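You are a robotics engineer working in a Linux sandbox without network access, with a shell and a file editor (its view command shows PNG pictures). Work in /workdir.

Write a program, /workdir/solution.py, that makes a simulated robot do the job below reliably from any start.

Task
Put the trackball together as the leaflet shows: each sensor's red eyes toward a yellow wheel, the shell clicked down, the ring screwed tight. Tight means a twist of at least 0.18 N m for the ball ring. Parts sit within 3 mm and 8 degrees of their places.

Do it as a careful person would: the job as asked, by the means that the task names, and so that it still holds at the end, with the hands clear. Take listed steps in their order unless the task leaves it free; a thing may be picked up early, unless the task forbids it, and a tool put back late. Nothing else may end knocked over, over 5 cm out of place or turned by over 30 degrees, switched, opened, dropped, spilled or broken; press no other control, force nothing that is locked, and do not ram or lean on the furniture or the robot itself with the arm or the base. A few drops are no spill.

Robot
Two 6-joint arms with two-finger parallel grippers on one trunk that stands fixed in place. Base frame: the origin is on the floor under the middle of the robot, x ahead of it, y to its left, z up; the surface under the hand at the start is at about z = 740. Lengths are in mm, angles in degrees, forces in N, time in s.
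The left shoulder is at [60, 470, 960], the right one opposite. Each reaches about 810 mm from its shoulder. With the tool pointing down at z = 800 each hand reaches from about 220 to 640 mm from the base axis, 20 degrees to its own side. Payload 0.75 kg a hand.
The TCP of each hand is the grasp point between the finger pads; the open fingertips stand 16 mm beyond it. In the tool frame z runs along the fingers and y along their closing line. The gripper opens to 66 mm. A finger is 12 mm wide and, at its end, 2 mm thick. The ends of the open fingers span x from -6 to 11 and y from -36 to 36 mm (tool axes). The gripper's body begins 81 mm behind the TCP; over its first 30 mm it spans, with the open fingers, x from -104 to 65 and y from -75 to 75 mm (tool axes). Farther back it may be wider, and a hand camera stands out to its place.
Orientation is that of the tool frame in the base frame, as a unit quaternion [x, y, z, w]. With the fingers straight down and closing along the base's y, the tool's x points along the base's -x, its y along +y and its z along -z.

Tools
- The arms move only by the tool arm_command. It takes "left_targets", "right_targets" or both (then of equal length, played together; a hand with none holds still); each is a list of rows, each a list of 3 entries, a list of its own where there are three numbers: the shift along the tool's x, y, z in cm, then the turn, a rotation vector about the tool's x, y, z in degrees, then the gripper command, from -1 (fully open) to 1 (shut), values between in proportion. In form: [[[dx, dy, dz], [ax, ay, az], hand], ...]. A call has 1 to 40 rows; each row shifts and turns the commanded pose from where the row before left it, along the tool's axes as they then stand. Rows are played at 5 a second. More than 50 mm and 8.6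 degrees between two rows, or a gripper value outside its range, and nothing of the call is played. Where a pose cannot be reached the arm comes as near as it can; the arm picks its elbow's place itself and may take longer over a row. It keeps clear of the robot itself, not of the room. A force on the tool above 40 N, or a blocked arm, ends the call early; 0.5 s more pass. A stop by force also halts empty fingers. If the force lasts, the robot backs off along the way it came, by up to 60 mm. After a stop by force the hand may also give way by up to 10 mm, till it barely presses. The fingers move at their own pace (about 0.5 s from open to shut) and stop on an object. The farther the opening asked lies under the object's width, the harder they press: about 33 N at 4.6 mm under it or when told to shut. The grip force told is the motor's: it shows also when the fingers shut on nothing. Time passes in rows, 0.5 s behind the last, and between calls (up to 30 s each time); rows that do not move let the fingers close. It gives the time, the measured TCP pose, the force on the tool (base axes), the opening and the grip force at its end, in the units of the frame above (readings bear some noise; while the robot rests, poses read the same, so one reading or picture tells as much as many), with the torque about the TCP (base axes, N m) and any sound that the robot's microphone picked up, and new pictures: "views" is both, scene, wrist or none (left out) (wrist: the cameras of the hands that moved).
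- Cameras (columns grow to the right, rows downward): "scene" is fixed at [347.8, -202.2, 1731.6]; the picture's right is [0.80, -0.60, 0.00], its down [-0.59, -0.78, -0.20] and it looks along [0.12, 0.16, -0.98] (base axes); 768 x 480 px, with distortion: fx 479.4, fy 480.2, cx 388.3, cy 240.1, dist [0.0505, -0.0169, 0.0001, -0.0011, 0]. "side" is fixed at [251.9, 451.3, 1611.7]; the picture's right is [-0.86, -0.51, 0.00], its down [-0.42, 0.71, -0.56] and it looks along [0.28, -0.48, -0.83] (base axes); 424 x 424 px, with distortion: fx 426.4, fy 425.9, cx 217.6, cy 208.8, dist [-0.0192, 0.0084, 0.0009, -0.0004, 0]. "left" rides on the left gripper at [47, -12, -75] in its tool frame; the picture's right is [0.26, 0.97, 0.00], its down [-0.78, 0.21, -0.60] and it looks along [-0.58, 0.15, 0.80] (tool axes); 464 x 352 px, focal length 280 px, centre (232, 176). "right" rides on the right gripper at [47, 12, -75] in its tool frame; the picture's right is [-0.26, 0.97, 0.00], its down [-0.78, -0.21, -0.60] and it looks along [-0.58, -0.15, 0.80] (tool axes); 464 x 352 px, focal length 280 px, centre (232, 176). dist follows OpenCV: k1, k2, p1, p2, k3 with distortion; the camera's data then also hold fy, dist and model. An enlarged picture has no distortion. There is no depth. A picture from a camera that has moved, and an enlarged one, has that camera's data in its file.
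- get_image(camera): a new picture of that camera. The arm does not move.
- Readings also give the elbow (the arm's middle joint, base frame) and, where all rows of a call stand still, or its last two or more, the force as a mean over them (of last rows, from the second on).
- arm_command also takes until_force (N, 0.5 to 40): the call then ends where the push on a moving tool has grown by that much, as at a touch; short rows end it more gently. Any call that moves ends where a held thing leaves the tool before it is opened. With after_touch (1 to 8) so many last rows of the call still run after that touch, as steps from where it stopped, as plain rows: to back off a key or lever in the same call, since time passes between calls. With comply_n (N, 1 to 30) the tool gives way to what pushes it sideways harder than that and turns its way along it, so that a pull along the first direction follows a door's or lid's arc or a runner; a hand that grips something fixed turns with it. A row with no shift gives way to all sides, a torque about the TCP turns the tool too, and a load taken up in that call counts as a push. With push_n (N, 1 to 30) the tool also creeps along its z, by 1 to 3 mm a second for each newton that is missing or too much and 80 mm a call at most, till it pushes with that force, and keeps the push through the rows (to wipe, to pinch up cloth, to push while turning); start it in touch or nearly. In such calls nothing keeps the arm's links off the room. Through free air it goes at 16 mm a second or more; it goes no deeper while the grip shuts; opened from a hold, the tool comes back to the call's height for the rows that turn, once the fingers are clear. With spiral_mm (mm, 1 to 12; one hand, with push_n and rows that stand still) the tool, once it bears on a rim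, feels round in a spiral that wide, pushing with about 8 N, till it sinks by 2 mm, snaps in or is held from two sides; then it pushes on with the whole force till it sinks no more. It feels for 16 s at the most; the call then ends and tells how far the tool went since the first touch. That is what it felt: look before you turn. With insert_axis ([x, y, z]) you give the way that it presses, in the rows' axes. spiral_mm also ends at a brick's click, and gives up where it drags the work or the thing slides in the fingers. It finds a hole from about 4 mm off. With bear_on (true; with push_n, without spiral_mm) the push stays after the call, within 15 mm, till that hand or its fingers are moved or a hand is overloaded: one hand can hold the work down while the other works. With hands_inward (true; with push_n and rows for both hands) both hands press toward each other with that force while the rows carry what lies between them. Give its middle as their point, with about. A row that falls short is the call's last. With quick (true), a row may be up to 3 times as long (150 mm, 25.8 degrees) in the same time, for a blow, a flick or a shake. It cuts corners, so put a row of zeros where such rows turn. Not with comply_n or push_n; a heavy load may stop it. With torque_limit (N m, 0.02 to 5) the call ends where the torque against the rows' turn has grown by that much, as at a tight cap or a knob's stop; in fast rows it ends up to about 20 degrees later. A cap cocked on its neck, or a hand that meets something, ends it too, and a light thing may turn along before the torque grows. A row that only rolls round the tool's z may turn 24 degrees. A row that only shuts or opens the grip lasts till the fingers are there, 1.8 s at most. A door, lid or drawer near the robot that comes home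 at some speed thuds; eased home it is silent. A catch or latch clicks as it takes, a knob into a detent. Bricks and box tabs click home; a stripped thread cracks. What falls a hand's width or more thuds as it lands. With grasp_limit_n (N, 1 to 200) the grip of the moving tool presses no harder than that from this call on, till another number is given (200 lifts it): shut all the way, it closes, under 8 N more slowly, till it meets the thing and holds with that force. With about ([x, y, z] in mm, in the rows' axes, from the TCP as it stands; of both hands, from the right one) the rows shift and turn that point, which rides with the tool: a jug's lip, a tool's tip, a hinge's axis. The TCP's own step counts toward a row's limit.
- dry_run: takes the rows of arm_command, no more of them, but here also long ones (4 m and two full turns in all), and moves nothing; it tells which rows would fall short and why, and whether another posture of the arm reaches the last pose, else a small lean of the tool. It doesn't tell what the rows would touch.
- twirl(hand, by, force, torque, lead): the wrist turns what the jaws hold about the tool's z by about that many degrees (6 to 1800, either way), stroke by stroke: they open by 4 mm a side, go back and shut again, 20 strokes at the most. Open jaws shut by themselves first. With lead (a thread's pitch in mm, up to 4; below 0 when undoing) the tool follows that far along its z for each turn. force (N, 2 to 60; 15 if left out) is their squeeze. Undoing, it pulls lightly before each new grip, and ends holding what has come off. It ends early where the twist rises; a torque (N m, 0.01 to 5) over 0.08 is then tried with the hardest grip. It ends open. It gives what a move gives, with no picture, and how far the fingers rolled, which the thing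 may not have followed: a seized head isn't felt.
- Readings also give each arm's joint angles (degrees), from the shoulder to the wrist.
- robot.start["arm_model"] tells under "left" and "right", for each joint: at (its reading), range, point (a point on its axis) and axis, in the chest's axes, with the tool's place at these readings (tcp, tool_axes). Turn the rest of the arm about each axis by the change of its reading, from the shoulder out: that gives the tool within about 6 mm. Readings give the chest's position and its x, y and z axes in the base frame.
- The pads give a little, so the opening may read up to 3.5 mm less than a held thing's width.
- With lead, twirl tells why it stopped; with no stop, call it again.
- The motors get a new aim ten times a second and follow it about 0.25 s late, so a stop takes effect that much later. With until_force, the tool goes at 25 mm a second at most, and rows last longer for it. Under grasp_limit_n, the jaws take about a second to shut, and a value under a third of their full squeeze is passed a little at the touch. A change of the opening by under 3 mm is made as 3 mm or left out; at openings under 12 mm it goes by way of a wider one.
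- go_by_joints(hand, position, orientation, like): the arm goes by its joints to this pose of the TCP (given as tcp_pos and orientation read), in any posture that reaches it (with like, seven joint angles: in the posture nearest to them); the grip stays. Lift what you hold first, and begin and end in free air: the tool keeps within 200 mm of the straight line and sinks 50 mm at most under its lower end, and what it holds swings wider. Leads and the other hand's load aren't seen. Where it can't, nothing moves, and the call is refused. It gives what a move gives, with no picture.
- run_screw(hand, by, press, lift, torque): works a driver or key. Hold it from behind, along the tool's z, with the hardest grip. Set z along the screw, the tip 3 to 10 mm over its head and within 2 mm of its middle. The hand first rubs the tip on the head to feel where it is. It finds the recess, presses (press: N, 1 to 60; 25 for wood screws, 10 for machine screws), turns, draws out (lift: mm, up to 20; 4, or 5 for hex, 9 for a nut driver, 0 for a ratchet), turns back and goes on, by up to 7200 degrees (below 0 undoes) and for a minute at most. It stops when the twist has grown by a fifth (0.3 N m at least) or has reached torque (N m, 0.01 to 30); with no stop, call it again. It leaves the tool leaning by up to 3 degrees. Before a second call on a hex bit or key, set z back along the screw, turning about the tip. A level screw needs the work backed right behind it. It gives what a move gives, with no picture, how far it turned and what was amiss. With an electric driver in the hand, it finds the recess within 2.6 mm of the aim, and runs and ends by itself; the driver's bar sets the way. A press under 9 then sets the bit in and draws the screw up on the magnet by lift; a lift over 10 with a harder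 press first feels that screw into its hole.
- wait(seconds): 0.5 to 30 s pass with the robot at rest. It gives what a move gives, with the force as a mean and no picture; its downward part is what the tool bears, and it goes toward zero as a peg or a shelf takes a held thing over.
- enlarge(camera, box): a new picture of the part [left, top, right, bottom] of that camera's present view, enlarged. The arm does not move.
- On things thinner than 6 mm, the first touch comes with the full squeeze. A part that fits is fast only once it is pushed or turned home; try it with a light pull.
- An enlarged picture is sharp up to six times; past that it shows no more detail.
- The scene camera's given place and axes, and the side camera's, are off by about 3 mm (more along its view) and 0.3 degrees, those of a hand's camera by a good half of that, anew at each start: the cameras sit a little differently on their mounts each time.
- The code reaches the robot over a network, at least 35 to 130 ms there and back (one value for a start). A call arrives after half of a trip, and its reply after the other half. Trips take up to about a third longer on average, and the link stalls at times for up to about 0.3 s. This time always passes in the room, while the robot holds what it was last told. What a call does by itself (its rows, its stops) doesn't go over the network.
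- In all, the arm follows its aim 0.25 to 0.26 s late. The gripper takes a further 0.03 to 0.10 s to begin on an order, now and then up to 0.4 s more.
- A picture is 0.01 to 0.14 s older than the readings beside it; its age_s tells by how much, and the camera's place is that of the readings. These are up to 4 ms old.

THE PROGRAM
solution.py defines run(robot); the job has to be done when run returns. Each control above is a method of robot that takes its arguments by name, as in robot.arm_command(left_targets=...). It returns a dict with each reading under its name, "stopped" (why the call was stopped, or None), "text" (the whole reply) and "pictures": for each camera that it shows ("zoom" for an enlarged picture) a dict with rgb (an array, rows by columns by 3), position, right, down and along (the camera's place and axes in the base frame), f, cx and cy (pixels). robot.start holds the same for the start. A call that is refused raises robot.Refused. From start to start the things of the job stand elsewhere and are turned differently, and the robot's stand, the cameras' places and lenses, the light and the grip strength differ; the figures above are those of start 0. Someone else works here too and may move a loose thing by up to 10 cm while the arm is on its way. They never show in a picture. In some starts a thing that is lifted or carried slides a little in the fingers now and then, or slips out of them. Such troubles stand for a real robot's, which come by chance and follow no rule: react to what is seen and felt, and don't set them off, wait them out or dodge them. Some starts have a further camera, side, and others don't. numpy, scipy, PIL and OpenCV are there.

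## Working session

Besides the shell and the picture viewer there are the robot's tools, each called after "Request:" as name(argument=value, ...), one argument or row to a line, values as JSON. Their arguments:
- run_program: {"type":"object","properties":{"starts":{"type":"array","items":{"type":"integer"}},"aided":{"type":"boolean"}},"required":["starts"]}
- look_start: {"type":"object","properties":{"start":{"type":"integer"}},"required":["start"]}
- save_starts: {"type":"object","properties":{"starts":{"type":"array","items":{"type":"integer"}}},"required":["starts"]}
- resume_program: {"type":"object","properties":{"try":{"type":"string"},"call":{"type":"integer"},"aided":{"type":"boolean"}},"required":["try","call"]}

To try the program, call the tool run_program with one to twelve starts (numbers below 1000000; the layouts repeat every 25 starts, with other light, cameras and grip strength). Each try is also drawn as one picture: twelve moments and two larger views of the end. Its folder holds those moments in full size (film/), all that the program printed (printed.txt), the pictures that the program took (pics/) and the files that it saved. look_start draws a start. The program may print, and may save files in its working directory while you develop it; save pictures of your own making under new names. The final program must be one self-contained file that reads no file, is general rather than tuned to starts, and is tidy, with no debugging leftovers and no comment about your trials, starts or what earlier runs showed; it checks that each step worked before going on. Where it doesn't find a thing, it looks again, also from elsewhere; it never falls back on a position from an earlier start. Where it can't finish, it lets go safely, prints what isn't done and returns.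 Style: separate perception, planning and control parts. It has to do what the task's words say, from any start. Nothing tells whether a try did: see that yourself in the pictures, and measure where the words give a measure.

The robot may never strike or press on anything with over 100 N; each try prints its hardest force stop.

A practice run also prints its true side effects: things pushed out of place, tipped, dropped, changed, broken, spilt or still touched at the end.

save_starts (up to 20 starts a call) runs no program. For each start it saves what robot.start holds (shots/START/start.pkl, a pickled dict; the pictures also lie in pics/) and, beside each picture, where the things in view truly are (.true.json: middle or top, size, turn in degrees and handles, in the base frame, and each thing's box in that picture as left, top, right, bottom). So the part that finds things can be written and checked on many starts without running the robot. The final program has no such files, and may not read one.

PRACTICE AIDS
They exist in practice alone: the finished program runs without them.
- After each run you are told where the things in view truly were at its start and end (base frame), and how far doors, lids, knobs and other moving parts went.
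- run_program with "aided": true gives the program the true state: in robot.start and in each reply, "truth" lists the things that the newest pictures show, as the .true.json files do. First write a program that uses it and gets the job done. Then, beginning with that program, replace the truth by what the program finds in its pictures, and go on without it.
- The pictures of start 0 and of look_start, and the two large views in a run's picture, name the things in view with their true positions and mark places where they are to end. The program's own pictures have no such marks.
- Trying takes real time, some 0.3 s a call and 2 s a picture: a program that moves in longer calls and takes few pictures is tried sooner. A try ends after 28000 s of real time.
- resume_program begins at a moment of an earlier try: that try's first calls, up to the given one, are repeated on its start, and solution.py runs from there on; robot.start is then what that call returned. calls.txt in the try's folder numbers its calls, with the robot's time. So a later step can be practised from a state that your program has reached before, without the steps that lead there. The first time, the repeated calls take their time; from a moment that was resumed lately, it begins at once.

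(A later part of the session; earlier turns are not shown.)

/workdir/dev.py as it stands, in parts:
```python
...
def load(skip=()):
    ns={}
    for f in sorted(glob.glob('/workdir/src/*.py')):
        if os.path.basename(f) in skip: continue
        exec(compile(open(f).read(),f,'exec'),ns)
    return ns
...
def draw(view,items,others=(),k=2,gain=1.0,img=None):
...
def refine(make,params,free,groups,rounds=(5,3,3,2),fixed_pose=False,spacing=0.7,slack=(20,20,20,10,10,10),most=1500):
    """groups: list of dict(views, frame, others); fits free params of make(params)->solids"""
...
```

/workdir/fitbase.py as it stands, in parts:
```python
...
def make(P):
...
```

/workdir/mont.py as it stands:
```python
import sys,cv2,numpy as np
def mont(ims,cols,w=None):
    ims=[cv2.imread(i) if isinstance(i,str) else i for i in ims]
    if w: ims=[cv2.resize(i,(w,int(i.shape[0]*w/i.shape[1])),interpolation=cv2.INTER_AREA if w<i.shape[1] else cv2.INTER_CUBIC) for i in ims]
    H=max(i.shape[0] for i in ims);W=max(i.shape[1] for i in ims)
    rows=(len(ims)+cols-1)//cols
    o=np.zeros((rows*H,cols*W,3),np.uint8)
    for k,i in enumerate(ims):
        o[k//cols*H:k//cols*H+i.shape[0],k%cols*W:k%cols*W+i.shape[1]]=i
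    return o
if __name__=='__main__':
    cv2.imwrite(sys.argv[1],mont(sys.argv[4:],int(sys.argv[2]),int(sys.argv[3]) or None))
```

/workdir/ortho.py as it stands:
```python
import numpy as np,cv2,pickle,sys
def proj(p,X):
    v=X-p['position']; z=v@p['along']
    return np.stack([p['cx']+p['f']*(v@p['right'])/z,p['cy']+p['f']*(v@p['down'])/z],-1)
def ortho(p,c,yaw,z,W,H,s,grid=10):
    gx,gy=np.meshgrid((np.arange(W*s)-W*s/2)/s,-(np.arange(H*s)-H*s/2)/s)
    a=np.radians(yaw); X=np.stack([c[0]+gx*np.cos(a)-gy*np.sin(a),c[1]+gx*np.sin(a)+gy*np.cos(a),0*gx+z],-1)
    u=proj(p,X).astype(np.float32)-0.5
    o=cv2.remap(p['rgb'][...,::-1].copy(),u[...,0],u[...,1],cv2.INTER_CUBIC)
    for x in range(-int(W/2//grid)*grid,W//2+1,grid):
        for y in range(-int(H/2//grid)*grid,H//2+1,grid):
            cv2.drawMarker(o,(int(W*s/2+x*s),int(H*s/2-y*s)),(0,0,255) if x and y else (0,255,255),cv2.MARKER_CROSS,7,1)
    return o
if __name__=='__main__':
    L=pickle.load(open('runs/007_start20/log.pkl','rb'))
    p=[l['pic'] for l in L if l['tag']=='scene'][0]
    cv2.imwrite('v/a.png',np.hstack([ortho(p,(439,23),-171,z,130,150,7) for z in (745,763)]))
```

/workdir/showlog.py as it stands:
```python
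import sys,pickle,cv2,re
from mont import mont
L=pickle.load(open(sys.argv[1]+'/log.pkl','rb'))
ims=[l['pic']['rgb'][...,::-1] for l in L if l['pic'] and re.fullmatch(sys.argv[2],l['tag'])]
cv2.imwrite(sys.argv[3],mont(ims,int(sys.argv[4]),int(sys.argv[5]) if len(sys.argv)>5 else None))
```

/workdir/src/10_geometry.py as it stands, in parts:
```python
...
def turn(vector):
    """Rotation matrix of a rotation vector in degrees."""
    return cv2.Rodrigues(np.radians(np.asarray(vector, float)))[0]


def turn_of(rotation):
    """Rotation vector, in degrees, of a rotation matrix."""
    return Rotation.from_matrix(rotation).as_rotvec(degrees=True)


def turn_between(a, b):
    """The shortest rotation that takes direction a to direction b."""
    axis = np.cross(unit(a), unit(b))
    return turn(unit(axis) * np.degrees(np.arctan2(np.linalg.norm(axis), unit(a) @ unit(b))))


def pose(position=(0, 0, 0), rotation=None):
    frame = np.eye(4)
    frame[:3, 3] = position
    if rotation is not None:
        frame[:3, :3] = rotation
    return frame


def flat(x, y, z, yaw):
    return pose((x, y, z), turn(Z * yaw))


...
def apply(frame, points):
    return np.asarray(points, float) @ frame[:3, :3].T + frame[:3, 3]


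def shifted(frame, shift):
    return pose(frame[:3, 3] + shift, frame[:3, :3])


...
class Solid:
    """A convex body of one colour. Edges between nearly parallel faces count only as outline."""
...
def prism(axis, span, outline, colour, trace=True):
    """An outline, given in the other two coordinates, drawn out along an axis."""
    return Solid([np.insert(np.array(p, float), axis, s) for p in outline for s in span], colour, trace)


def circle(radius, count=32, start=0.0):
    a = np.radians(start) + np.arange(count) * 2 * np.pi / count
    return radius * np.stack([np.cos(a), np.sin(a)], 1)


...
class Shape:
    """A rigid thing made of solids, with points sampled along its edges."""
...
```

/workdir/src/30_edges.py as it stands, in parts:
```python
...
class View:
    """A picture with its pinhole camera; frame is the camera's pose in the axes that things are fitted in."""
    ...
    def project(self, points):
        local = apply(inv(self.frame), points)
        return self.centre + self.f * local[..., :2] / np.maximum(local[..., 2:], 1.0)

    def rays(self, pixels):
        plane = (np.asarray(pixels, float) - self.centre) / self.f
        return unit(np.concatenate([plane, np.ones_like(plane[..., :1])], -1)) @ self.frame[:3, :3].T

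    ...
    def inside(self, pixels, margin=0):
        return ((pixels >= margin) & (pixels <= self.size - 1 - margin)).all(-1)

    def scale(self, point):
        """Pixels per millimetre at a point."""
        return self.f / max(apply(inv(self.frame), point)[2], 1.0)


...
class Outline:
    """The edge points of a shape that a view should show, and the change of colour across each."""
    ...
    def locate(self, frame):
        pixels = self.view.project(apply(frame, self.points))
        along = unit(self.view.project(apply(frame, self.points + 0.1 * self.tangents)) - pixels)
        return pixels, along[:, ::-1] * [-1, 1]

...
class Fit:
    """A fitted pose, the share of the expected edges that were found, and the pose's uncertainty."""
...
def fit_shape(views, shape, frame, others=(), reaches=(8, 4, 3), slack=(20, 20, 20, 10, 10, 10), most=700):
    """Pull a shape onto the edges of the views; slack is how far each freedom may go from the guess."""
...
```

View /workdir/v/a.png

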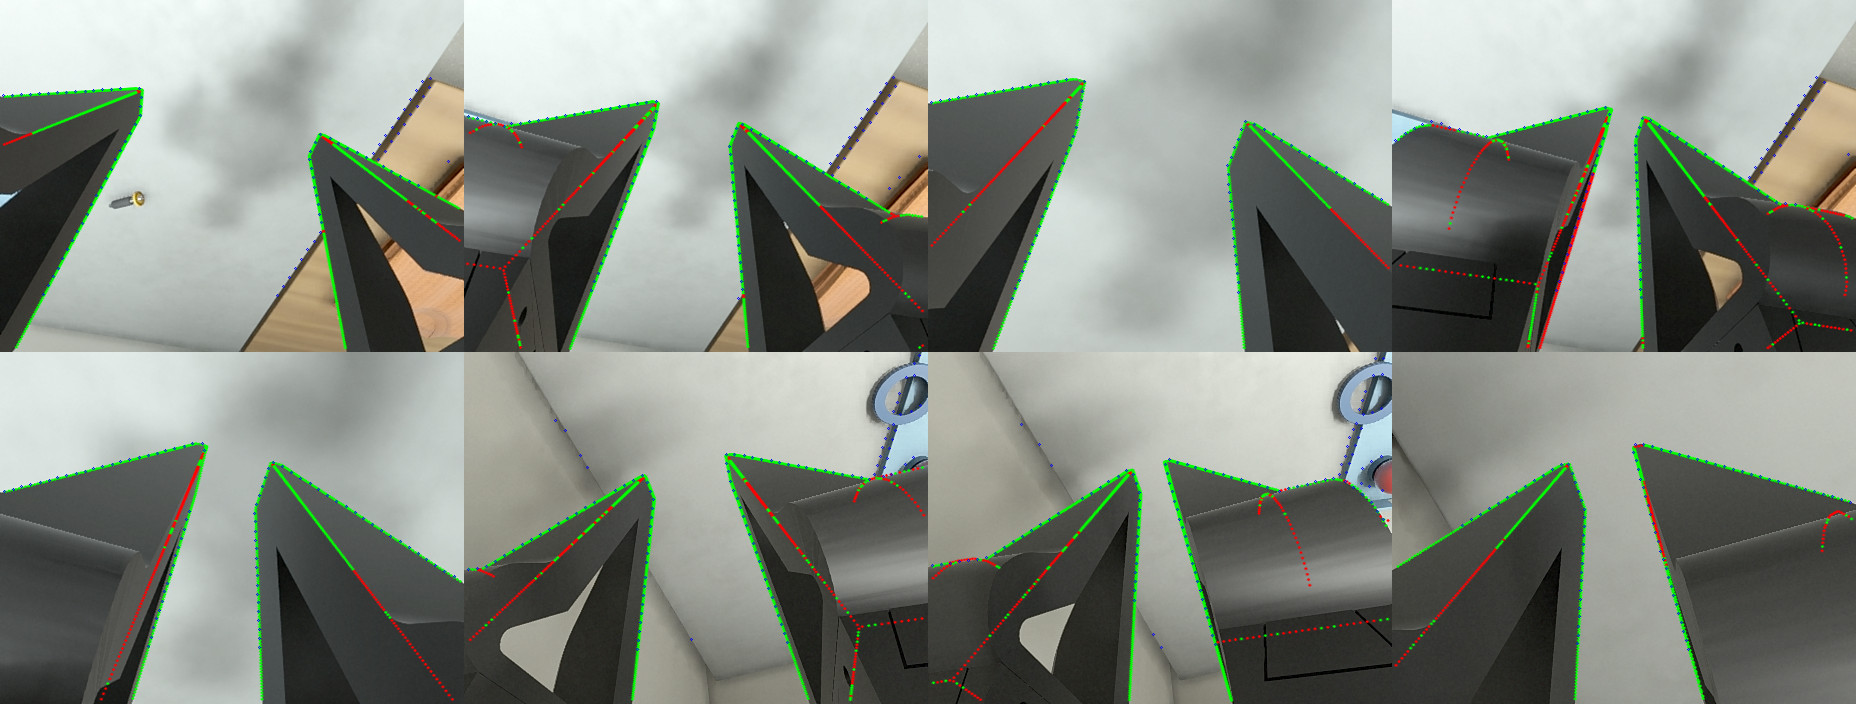

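```bash
cd /workdir; cat >> src/30_edges.py <<'E'


def edge_votes(outline, frame, radius, stride):
    """How well the outline meets edges when it is slid over the picture by up to radius pixels."""
    small = cv2.resize(cv2.GaussianBlur(outline.view.log, (0, 0), 0.6 * stride), None, fx=1 / stride, fy=1 / stride,
                       interpolation=cv2.INTER_AREA)
    reach = int(radius / stride)
    pad = reach + 2
    gy, gx = (np.pad(g, ((pad, pad), (pad, pad), (0, 0))) for g in np.gradient(small, axis=(0, 1)))
    votes = np.zeros((2 * reach + 1, 2 * reach + 1), np.float32)
    pixels, normals = outline.locate(frame)
    seen = outline.view.inside(pixels)
    for pixel, (nx, ny), step, weight in zip(pixels[seen], normals[seen], outline.step[seen], outline.weight[seen]):
        u, v = np.round((pixel + 0.5) / stride - 0.5).astype(int) + 2
        window = np.s_[v:v + 2 * reach + 1, u:u + 2 * reach + 1]
        tint = (step if step.any() else np.full(3, 0.58)).astype(np.float32)
        ax, ay = gx[window] @ tint, gy[window] @ tint
        across = ax * nx + ay * ny
        across = across if step.any() else np.abs(across)
        votes += weight * np.maximum(across - np.abs(ay * nx - ax * ny), 0) / (np.hypot(ax, ay) + 0.06)
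    return votes / max(outline.weight.sum(), 1.0), reach


def find_shape(view, shape, frame, others=(), radius=12.0, spins=(0,), slack=(20, 20, 20, 10, 10, 10), tries=3, swing=False):
    """Search a view for a shape up to radius mm from the guess, and fit the best matches.

    With swing the guess is turned about the camera, as when the camera's direction is in doubt; else it is shifted.
    """
    outline = Outline(view, shape, frame, others, most=220)
    if len(outline.index) < 8:
        return Fit(frame)
    middle = apply(frame, outline.points.mean(0))
    eye, reach = view.frame[:3, 3], radius * view.scale(middle)
    stride = int(np.clip(np.ceil(reach / 30), 2, 4))
    peaks = []
    for spin in spins:
        spun = pose(middle, turn(frame[:3, 2] * spin)) @ pose(-middle) @ frame
        votes, half = edge_votes(outline, spun, reach, stride)
        for v, u in np.argwhere(votes == ndimage.maximum_filter(votes, 5)):
            peaks.append((votes[v, u], spun, (np.array([u, v]) - half) * stride))
    peaks.sort(key=lambda peak: -peak[0])
    best = Fit(frame)
    for votes, spun, slide in peaks[:tries]:
        if votes < 0.7 * peaks[0][0]:
            break
        swivel = pose(eye, turn_between(middle - eye, view.rays(view.project(middle) + slide))) @ pose(-eye)
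        start = swivel @ spun if swing else shifted(spun, apply(swivel, middle) - middle)
        fit = fit_shape([view], shape, start, others, (3 * stride + 2, 5, 3, 3), slack, most=450)
        if fit.score > best.score:
            best = fit
    return best
E
cat > src/20_shapes.py <<'E'
INK = (25, 25, 27)
TIP = pose((2.0, 0.0, 17.5))


def finger(side, opening):
    inner = opening / 2
    wedge = [(x, side * (inner + y), z) for x, z in ((4.83, 0.0), (-4.83, -0.6)) for y in (-0.05, 1.85)]
    wedge += [(x, side * (inner + y), -80) for x, y in ((21.0, 7.6), (-34.3, 8.2), (20.6, 37.5), (-34.3, 37.5))]
    knuckle = prism(1, (side * (inner + 7), side * (inner + 28)), circle(11.5, 12) + (13.75, -66.6), INK, False)
    return [Solid(wedge, INK), knuckle]


def fingers(opening):
    return Shape(finger(-1, opening) + finger(1, opening))
E
cat > fitbase2.py <<'E'
from fitbase import *
import time
def tool(l,h=None): h=h or l['hand']; r=l['reply']; return pose(r[h+'_tcp_pos'],Rotation.from_quat(r[h+'_orientation']).as_matrix())
sh=Shape(make(P),0.7); F=flat(439,23,740,-171); groups=[]; FG=fingers(66)
for run in('006','007'):
    for l in pickle.load(open(f'runs/{run}_start20/log.pkl','rb')):
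        if l['tag'] in('basez','scene','side'):
            v=View(l['pic']); oth=[(FG,tool(l)@pose((1.5,-.4,18.5)))] if l['tag']=='basez' else []
            t=time.time(); r=find_shape(v,sh,F,oth,radius=28,spins=(-3,0,3),swing=True)
            E=r.frame@inv(F); C=inv(E)@v.frame
            print(l['tag'],round(r.score,2),r.count,'%.2fs'%(time.time()-t),'cam true-read',C[:3,3]-v.frame[:3,3],turn_of(inv(E)[:3,:3]),r.spread)
            groups.append(dict(views=[v],frame=r.frame,others=oth))
        if l['tag']=='clip': groups[-1].setdefault('clips',[]).append(View(l['pic'],groups[-1]['views'][0].frame))
free=[k for k in P if k not in('hx','hy')]
P=refine(make,P,free,groups,rounds=(5,4,3,3))
sh=Shape(make(P),.7)
for g in list(groups):
    for v in g.get('clips',[]):
        r=fit_shape([v],sh,g['frame'],g['others'],reaches=(12,8,5),slack=(1,1,1,.05,.05,.05)); groups.append(dict(views=[v],frame=r.frame,others=g['others'],slack=(.3,.3,.3,.02,.02,.02)))
P=refine(make,P,free,groups,rounds=(6,4,3,2),spacing=.4)
pickle.dump(P,open('baseP.pkl','wb'))
sh=Shape(make(P),.5)
cv2.imwrite('v/a.png',mont([draw(groups[i]['views'][0],[(sh,groups[i]['frame'])],groups[i]['others'],k=1.35,gain=1.4) for i in(0,2,4,-3,-4,-7,-8,-9,-10)],3))
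E
time python3 fitbase2.py
```

```text
basez 0.56 256 0.22s cam true-read [ 0.81 -0.99 -2.6 ] [1.96 0.23 2.06] [0.25 0.1  0.33 0.29 0.32 0.16]
basez 0.52 238 0.23s cam true-read [1.6  2.96 0.54] [1.16 0.9  1.82] [0.29 0.2  0.46 0.3  0.38 0.16]
basez 0.62 282 0.23s cam true-read [2.15 3.63 1.34] [1.28 1.14 1.88] [0.1  0.25 0.32 0.23 0.32 0.13]
basez 0.57 257 0.25s cam true-read [ 0.35  3.1  -3.11] [0.96 0.72 2.2 ] [0.43 0.34 0.35 0.18 0.24 0.17]
basez 0.56 254 0.25s cam true-read [1.52 5.27 0.44] [0.99 1.95 1.35] [0.11 0.35 0.24 0.18 0.23 0.15]
basez 0.56 263 0.25s cam true-read [3.71 0.61 0.13] [1.49 1.43 2.03] [0.15 0.11 0.25 0.29 0.3  0.14]
basez 0.56 239 0.25s cam true-read [1.63 1.15 1.87] [2.02 1.04 2.05] [0.18 0.12 0.28 0.27 0.32 0.15]
basez 0.54 254 0.23s cam true-read [3.01 2.96 3.14] [2.19 1.13 1.7 ] [0.1  0.16 0.23 0.22 0.28 0.13]
scene 0.61 270 0.23s cam true-read [-2.14 15.68  5.19] [-0.96 -0.25  0.18] [0.37 0.14 1.37 0.47 0.49 0.12]
side 0.56 261 0.23s cam true-read [  7.42 -19.26  -0.29] [1.08 0.14 0.32] [0.67 0.94 2.1  0.38 0.39 0.16]
basez 0.57 266 0.24s cam true-read [ 0.5  -0.33 -2.6 ] [1.81 0.12 2.  ] [0.25 0.1  0.33 0.28 0.32 0.16]
basez 0.62 284 0.24s cam true-read [2.51 3.66 1.56] [1.34 1.21 1.87] [0.1  0.24 0.3  0.23 0.31 0.13]
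basez 0.52 235 0.25s cam true-read [ 0.56  5.63 -0.1 ] [0.88 1.73 1.45] [0.11 0.39 0.23 0.18 0.22 0.15]
scene 0.58 259 0.24s cam true-read [-9.51 12.78  5.88] [-0.79 -0.64  0.18] [0.34 0.12 1.24 0.46 0.43 0.11]
side 0.54 251 0.25s cam true-read [-1.09  0.55  3.75] [ 0.03 -0.25 -0.1 ] [0.61 0.85 1.89 0.4  0.34 0.15]
reach 5 inl 0.737
reach 4 inl 0.777
reach 3 inl 0.787
reach 3 inl 0.783
plate=5.93(0.06), rim=10.29(0.06), ro=2.97(0.02), ri=4.88(0.02), cy=12.74(0.02), d=22.10(0.02), top=21.54(0.06), seat=14.94(0.07), w=6.44(0.01), g=3.30(0.03), ch=1.20(0.05), chz=2.12(0.14), a0=-29.35(0.04), a1=-24.10(0.03), b0=7.89(0.03), b1=13.51(0.07), e0=13.70(0.09), e1=15.75(0.04), f0=-42.06(0.04), f1=-39.77(0.05), wch=0.93(0.07), wchz=1.96(0.27), i0=12.49(0.03), i1=18.08(0.08), j0=18.24(0.10), j1=20.29(0.03), id=22.21(0.03), sx=-45.93(0.02), sw=3.82(0.02), sl=15.17(0.02), st=13.84(0.06), si=0.92(0.03), sil=12.28(0.07), sc=0.98(0.04), px=42.56(0.03), py0=-59.05(0.02), py1=-42.32(0.02), pz=6.69(0.06), swx=25.19(0.03), swl=6.43(0.03), swy=-50.74(0.03), sww=2.91(0.02), swz=13.75(0.07), icl=9.07(0.04), icw=3.11(0.03), icz=10.56(0.08), icy=-50.76(0.03), rl=1.59(0.05), rw=1.08(0.05), rzz=15.33(0.11)
reach 6 inl 0.748
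reach 4 inl 0.777
reach 3 inl 0.779
reach 2 inl 0.776
plate=5.97(0.02), rim=10.35(0.02), ro=2.99(0.01), ri=4.89(0.01), cy=12.79(0.02), d=22.08(0.01), top=21.61(0.02), seat=15.01(0.03), w=6.41(0.00), g=3.28(0.01), ch=1.28(0.01), chz=2.03(0.02), a0=-29.38(0.02), a1=-24.21(0.01), b0=7.92(0.01), b1=13.57(0.02), e0=13.50(0.03), e1=15.64(0.01), f0=-41.99(0.01), f1=-39.85(0.02), wch=1.17(0.02), wchz=2.09(0.09), i0=12.53(0.01), i1=18.19(0.02), j0=18.11(0.03), j1=20.24(0.01), id=22.28(0.01), sx=-46.02(0.01), sw=3.84(0.01), sl=15.22(0.01), st=14.02(0.02), si=0.83(0.01), sil=12.21(0.02), sc=1.12(0.01), px=42.28(0.02), py0=-58.77(0.02), py1=-42.72(0.02), pz=7.65(0.02), swx=25.13(0.01), swl=6.49(0.01), swy=-50.74(0.02), sww=2.95(0.01), swz=13.93(0.03), icl=9.05(0.02), icw=3.18(0.01), icz=10.68(0.03), icy=-50.75(0.02), rl=1.58(0.02), rw=1.09(0.03), rzz=15.29(0.04)
real	0m28.280s
user	0m38.649s
sys	0m0.214s
```

View /workdir/v/a.png

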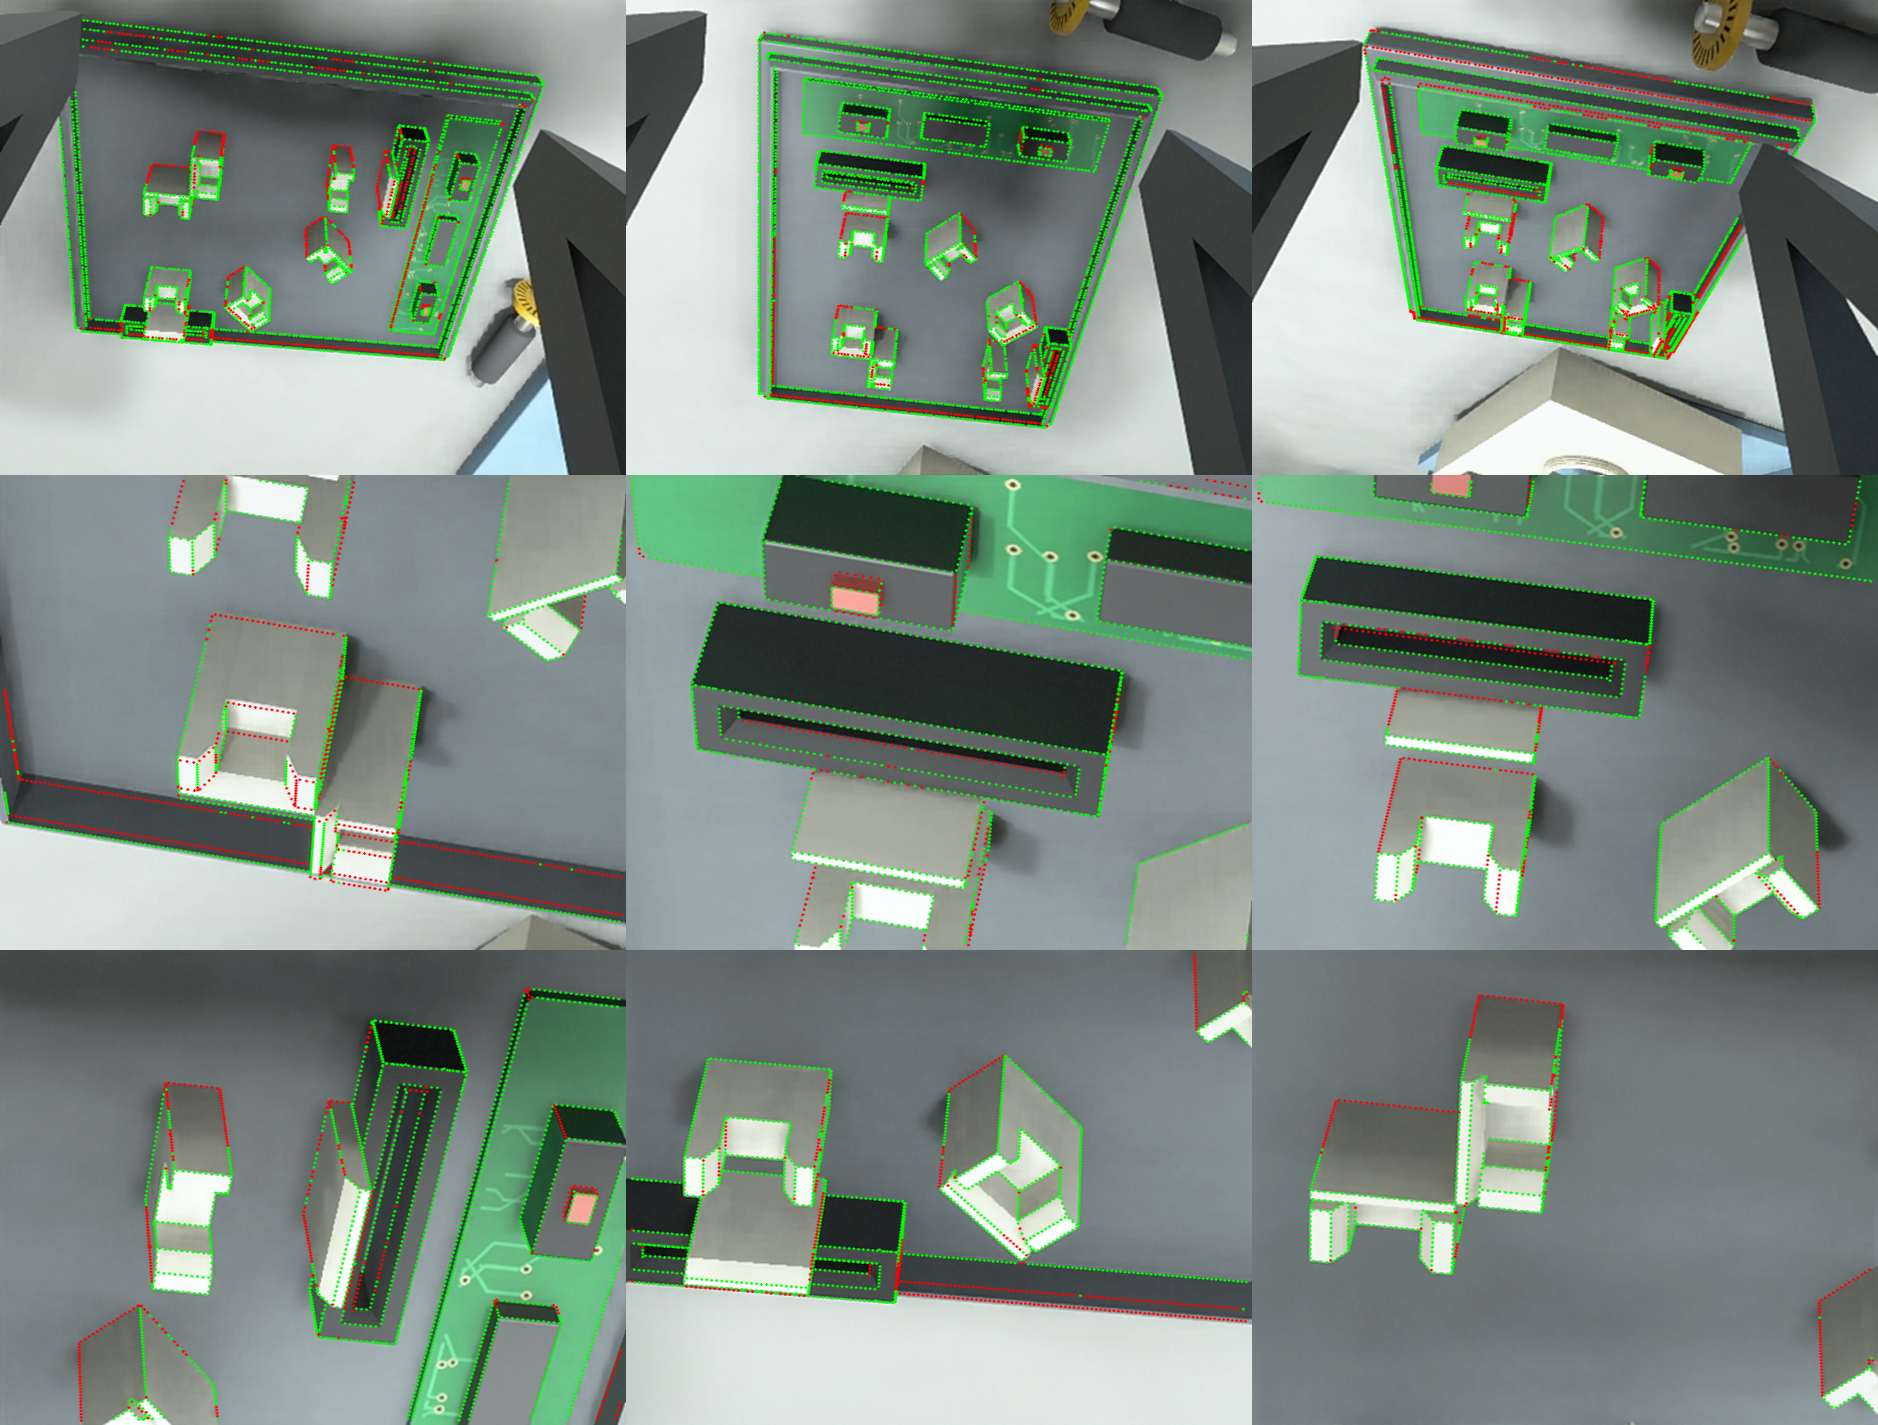

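```bash
cd /workdir; python3 showlog.py runs/008_start20 '(rh|sh|shell|sen|enc)_(scene|side)' v/a.png 4 480; python3 - <<'E'
import pickle,cv2,numpy as np
from ortho import *
L=pickle.load(open('runs/008_start20/log.pkl','rb'))
g=lambda t:[l['pic'] for l in L if l['tag']==t][0]
a=ortho(g('rh_scene'),(548-1.3,220+2),-93,750,190,190,5)
b=ortho(g('sh_scene'),(524-1.3,-205+2),-102,750,240,237,4)
cv2.imwrite('v/b.png',np.hstack([a[:948],b]))
E
```

```text
(no output)
```

View /workdir/v/a.png

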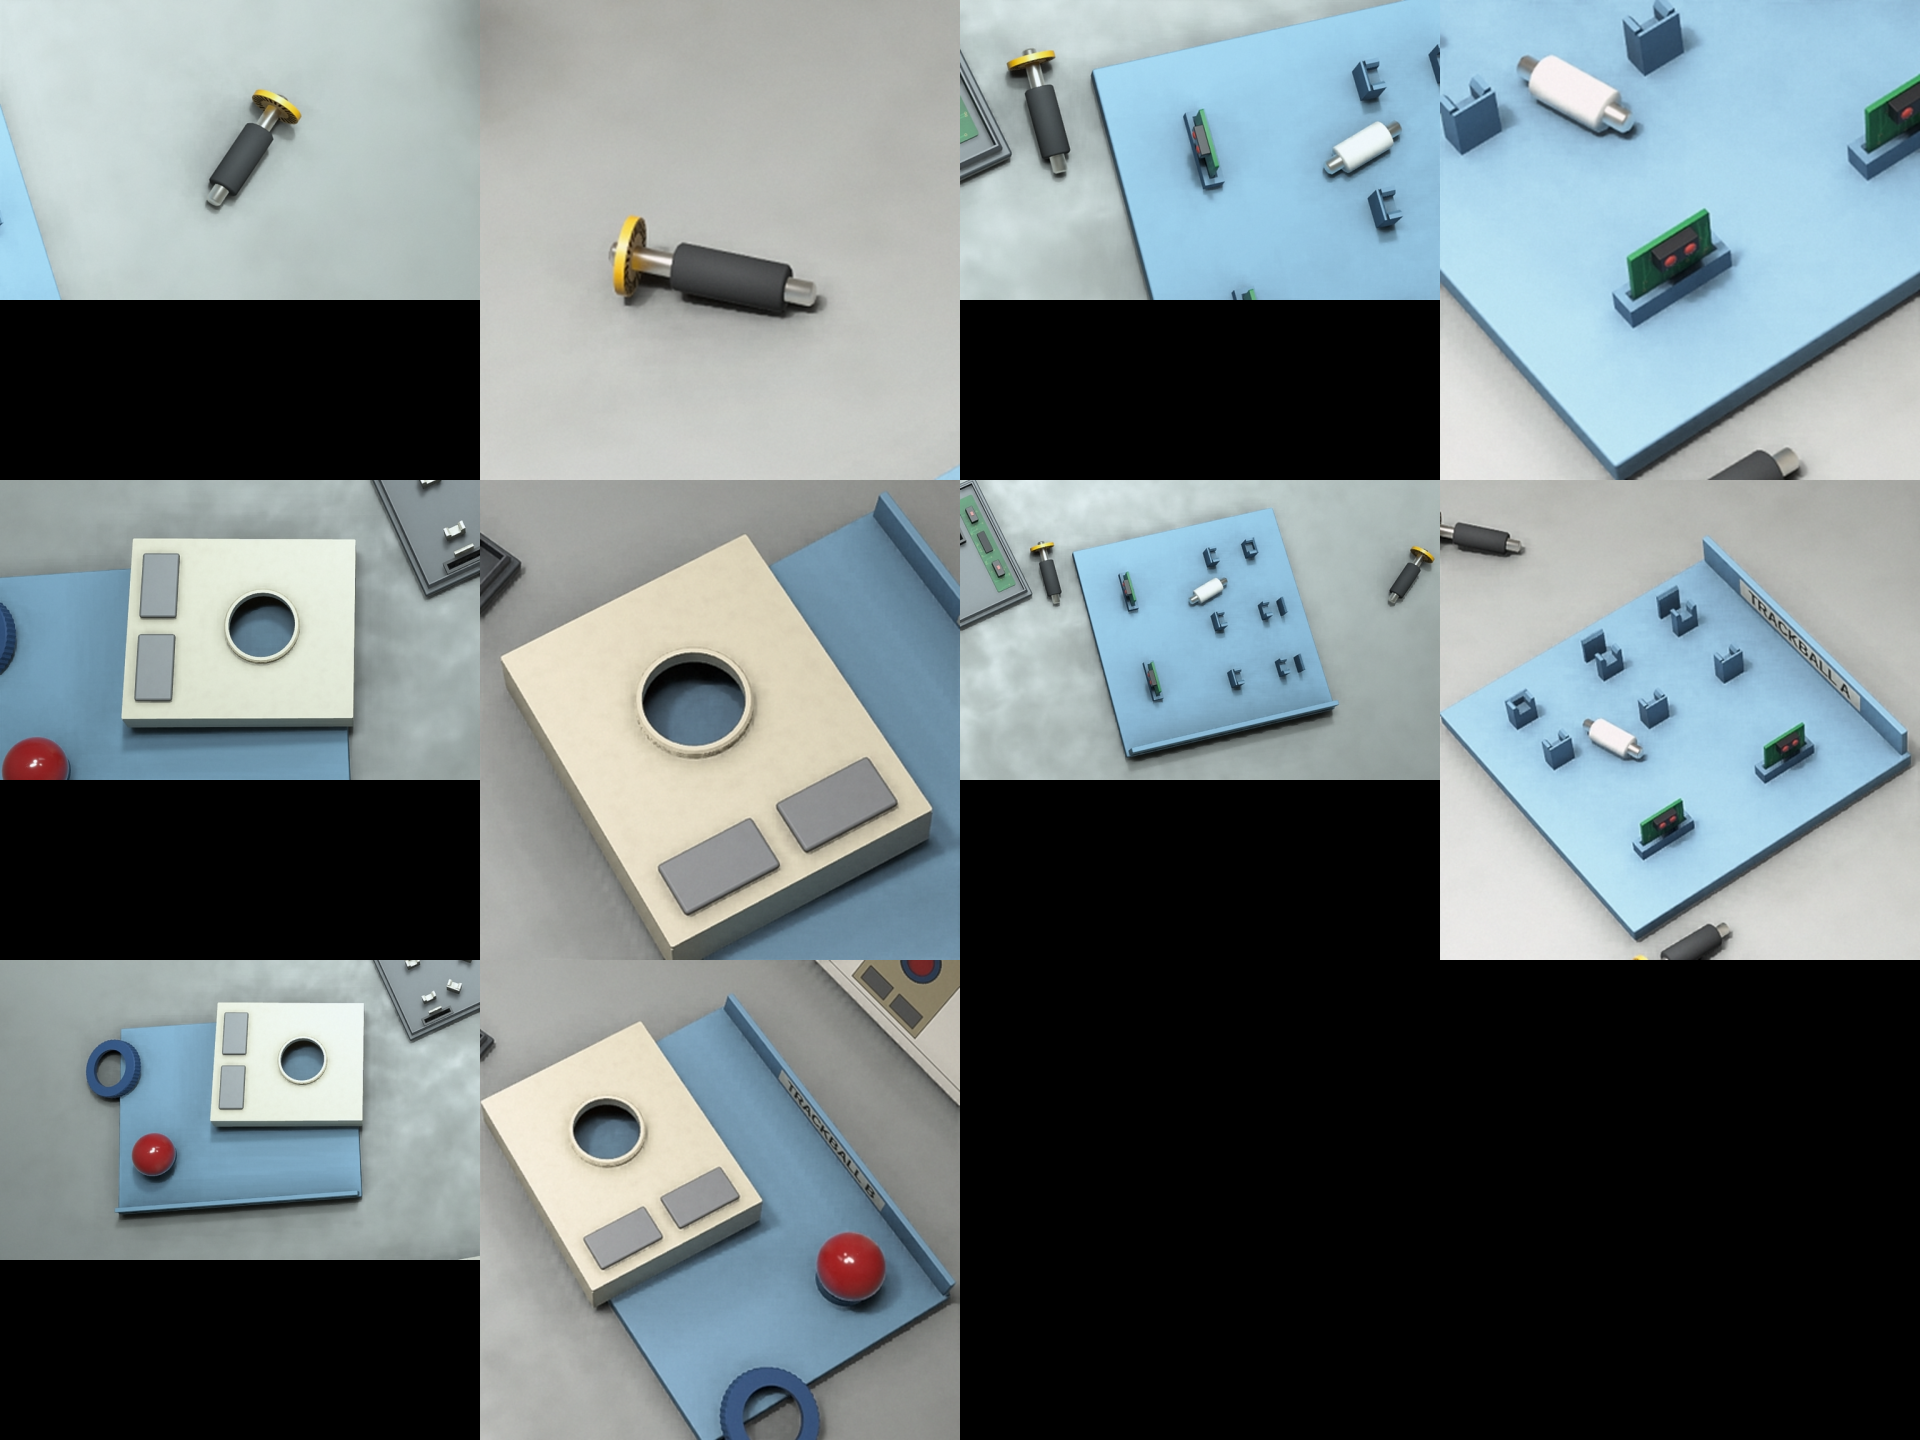

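View /workdir/v/b.png

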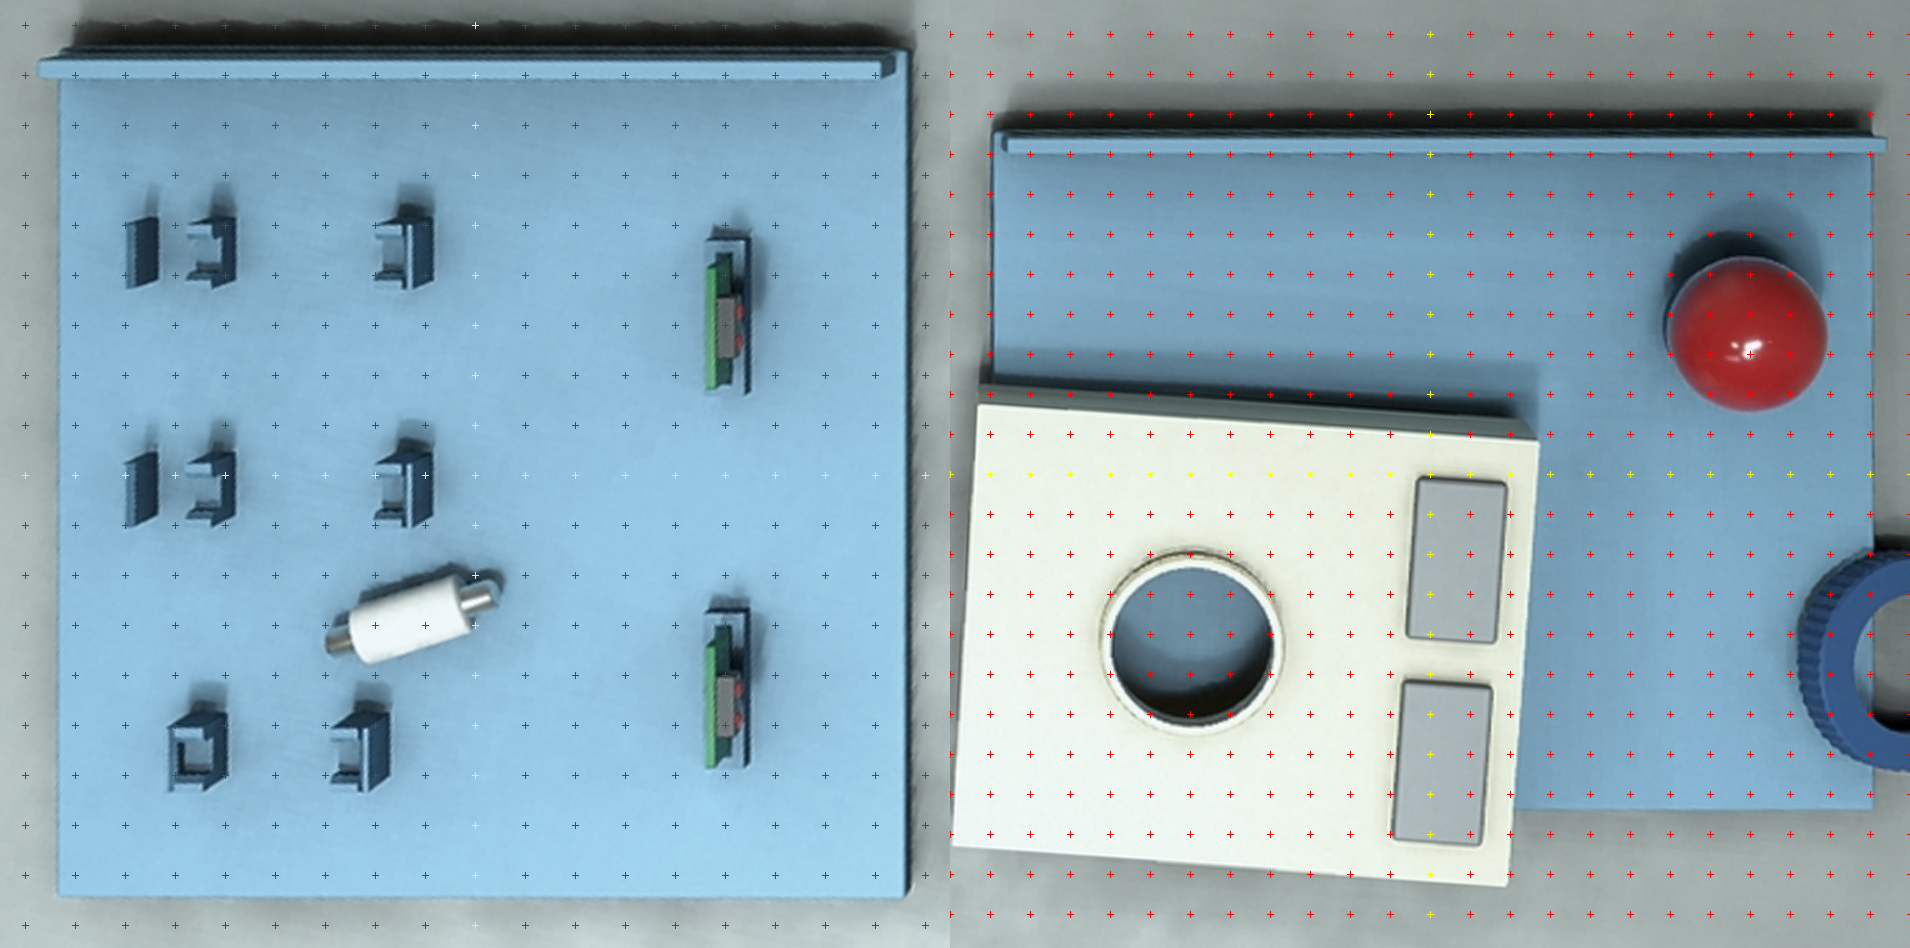

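```bash
cd /workdir && ls && wc -l src/*.py *.py
```

```text
__pycache__
baseP.pkl
dev.py
devlib.py
fitbase.py
fitbase2.py
fitfinger.py
fitfinger0.py
kin0.py
mont.py
ortho.py
pics
runs
shots
showlog.py
solution.py
src
start0
truths.py
v
    9 src/00_head.py
    2 src/05_const.py
  153 src/10_geometry.py
   14 src/20_shapes.py
  219 src/30_edges.py
   65 dev.py
   44 devlib.py
   32 fitbase.py
   23 fitbase2.py
   42 fitfinger.py
   32 fitfinger0.py
   54 kin0.py
   12 mont.py
   17 ortho.py
    5 showlog.py
   25 solution.py
   12 truths.py
  760 total
```

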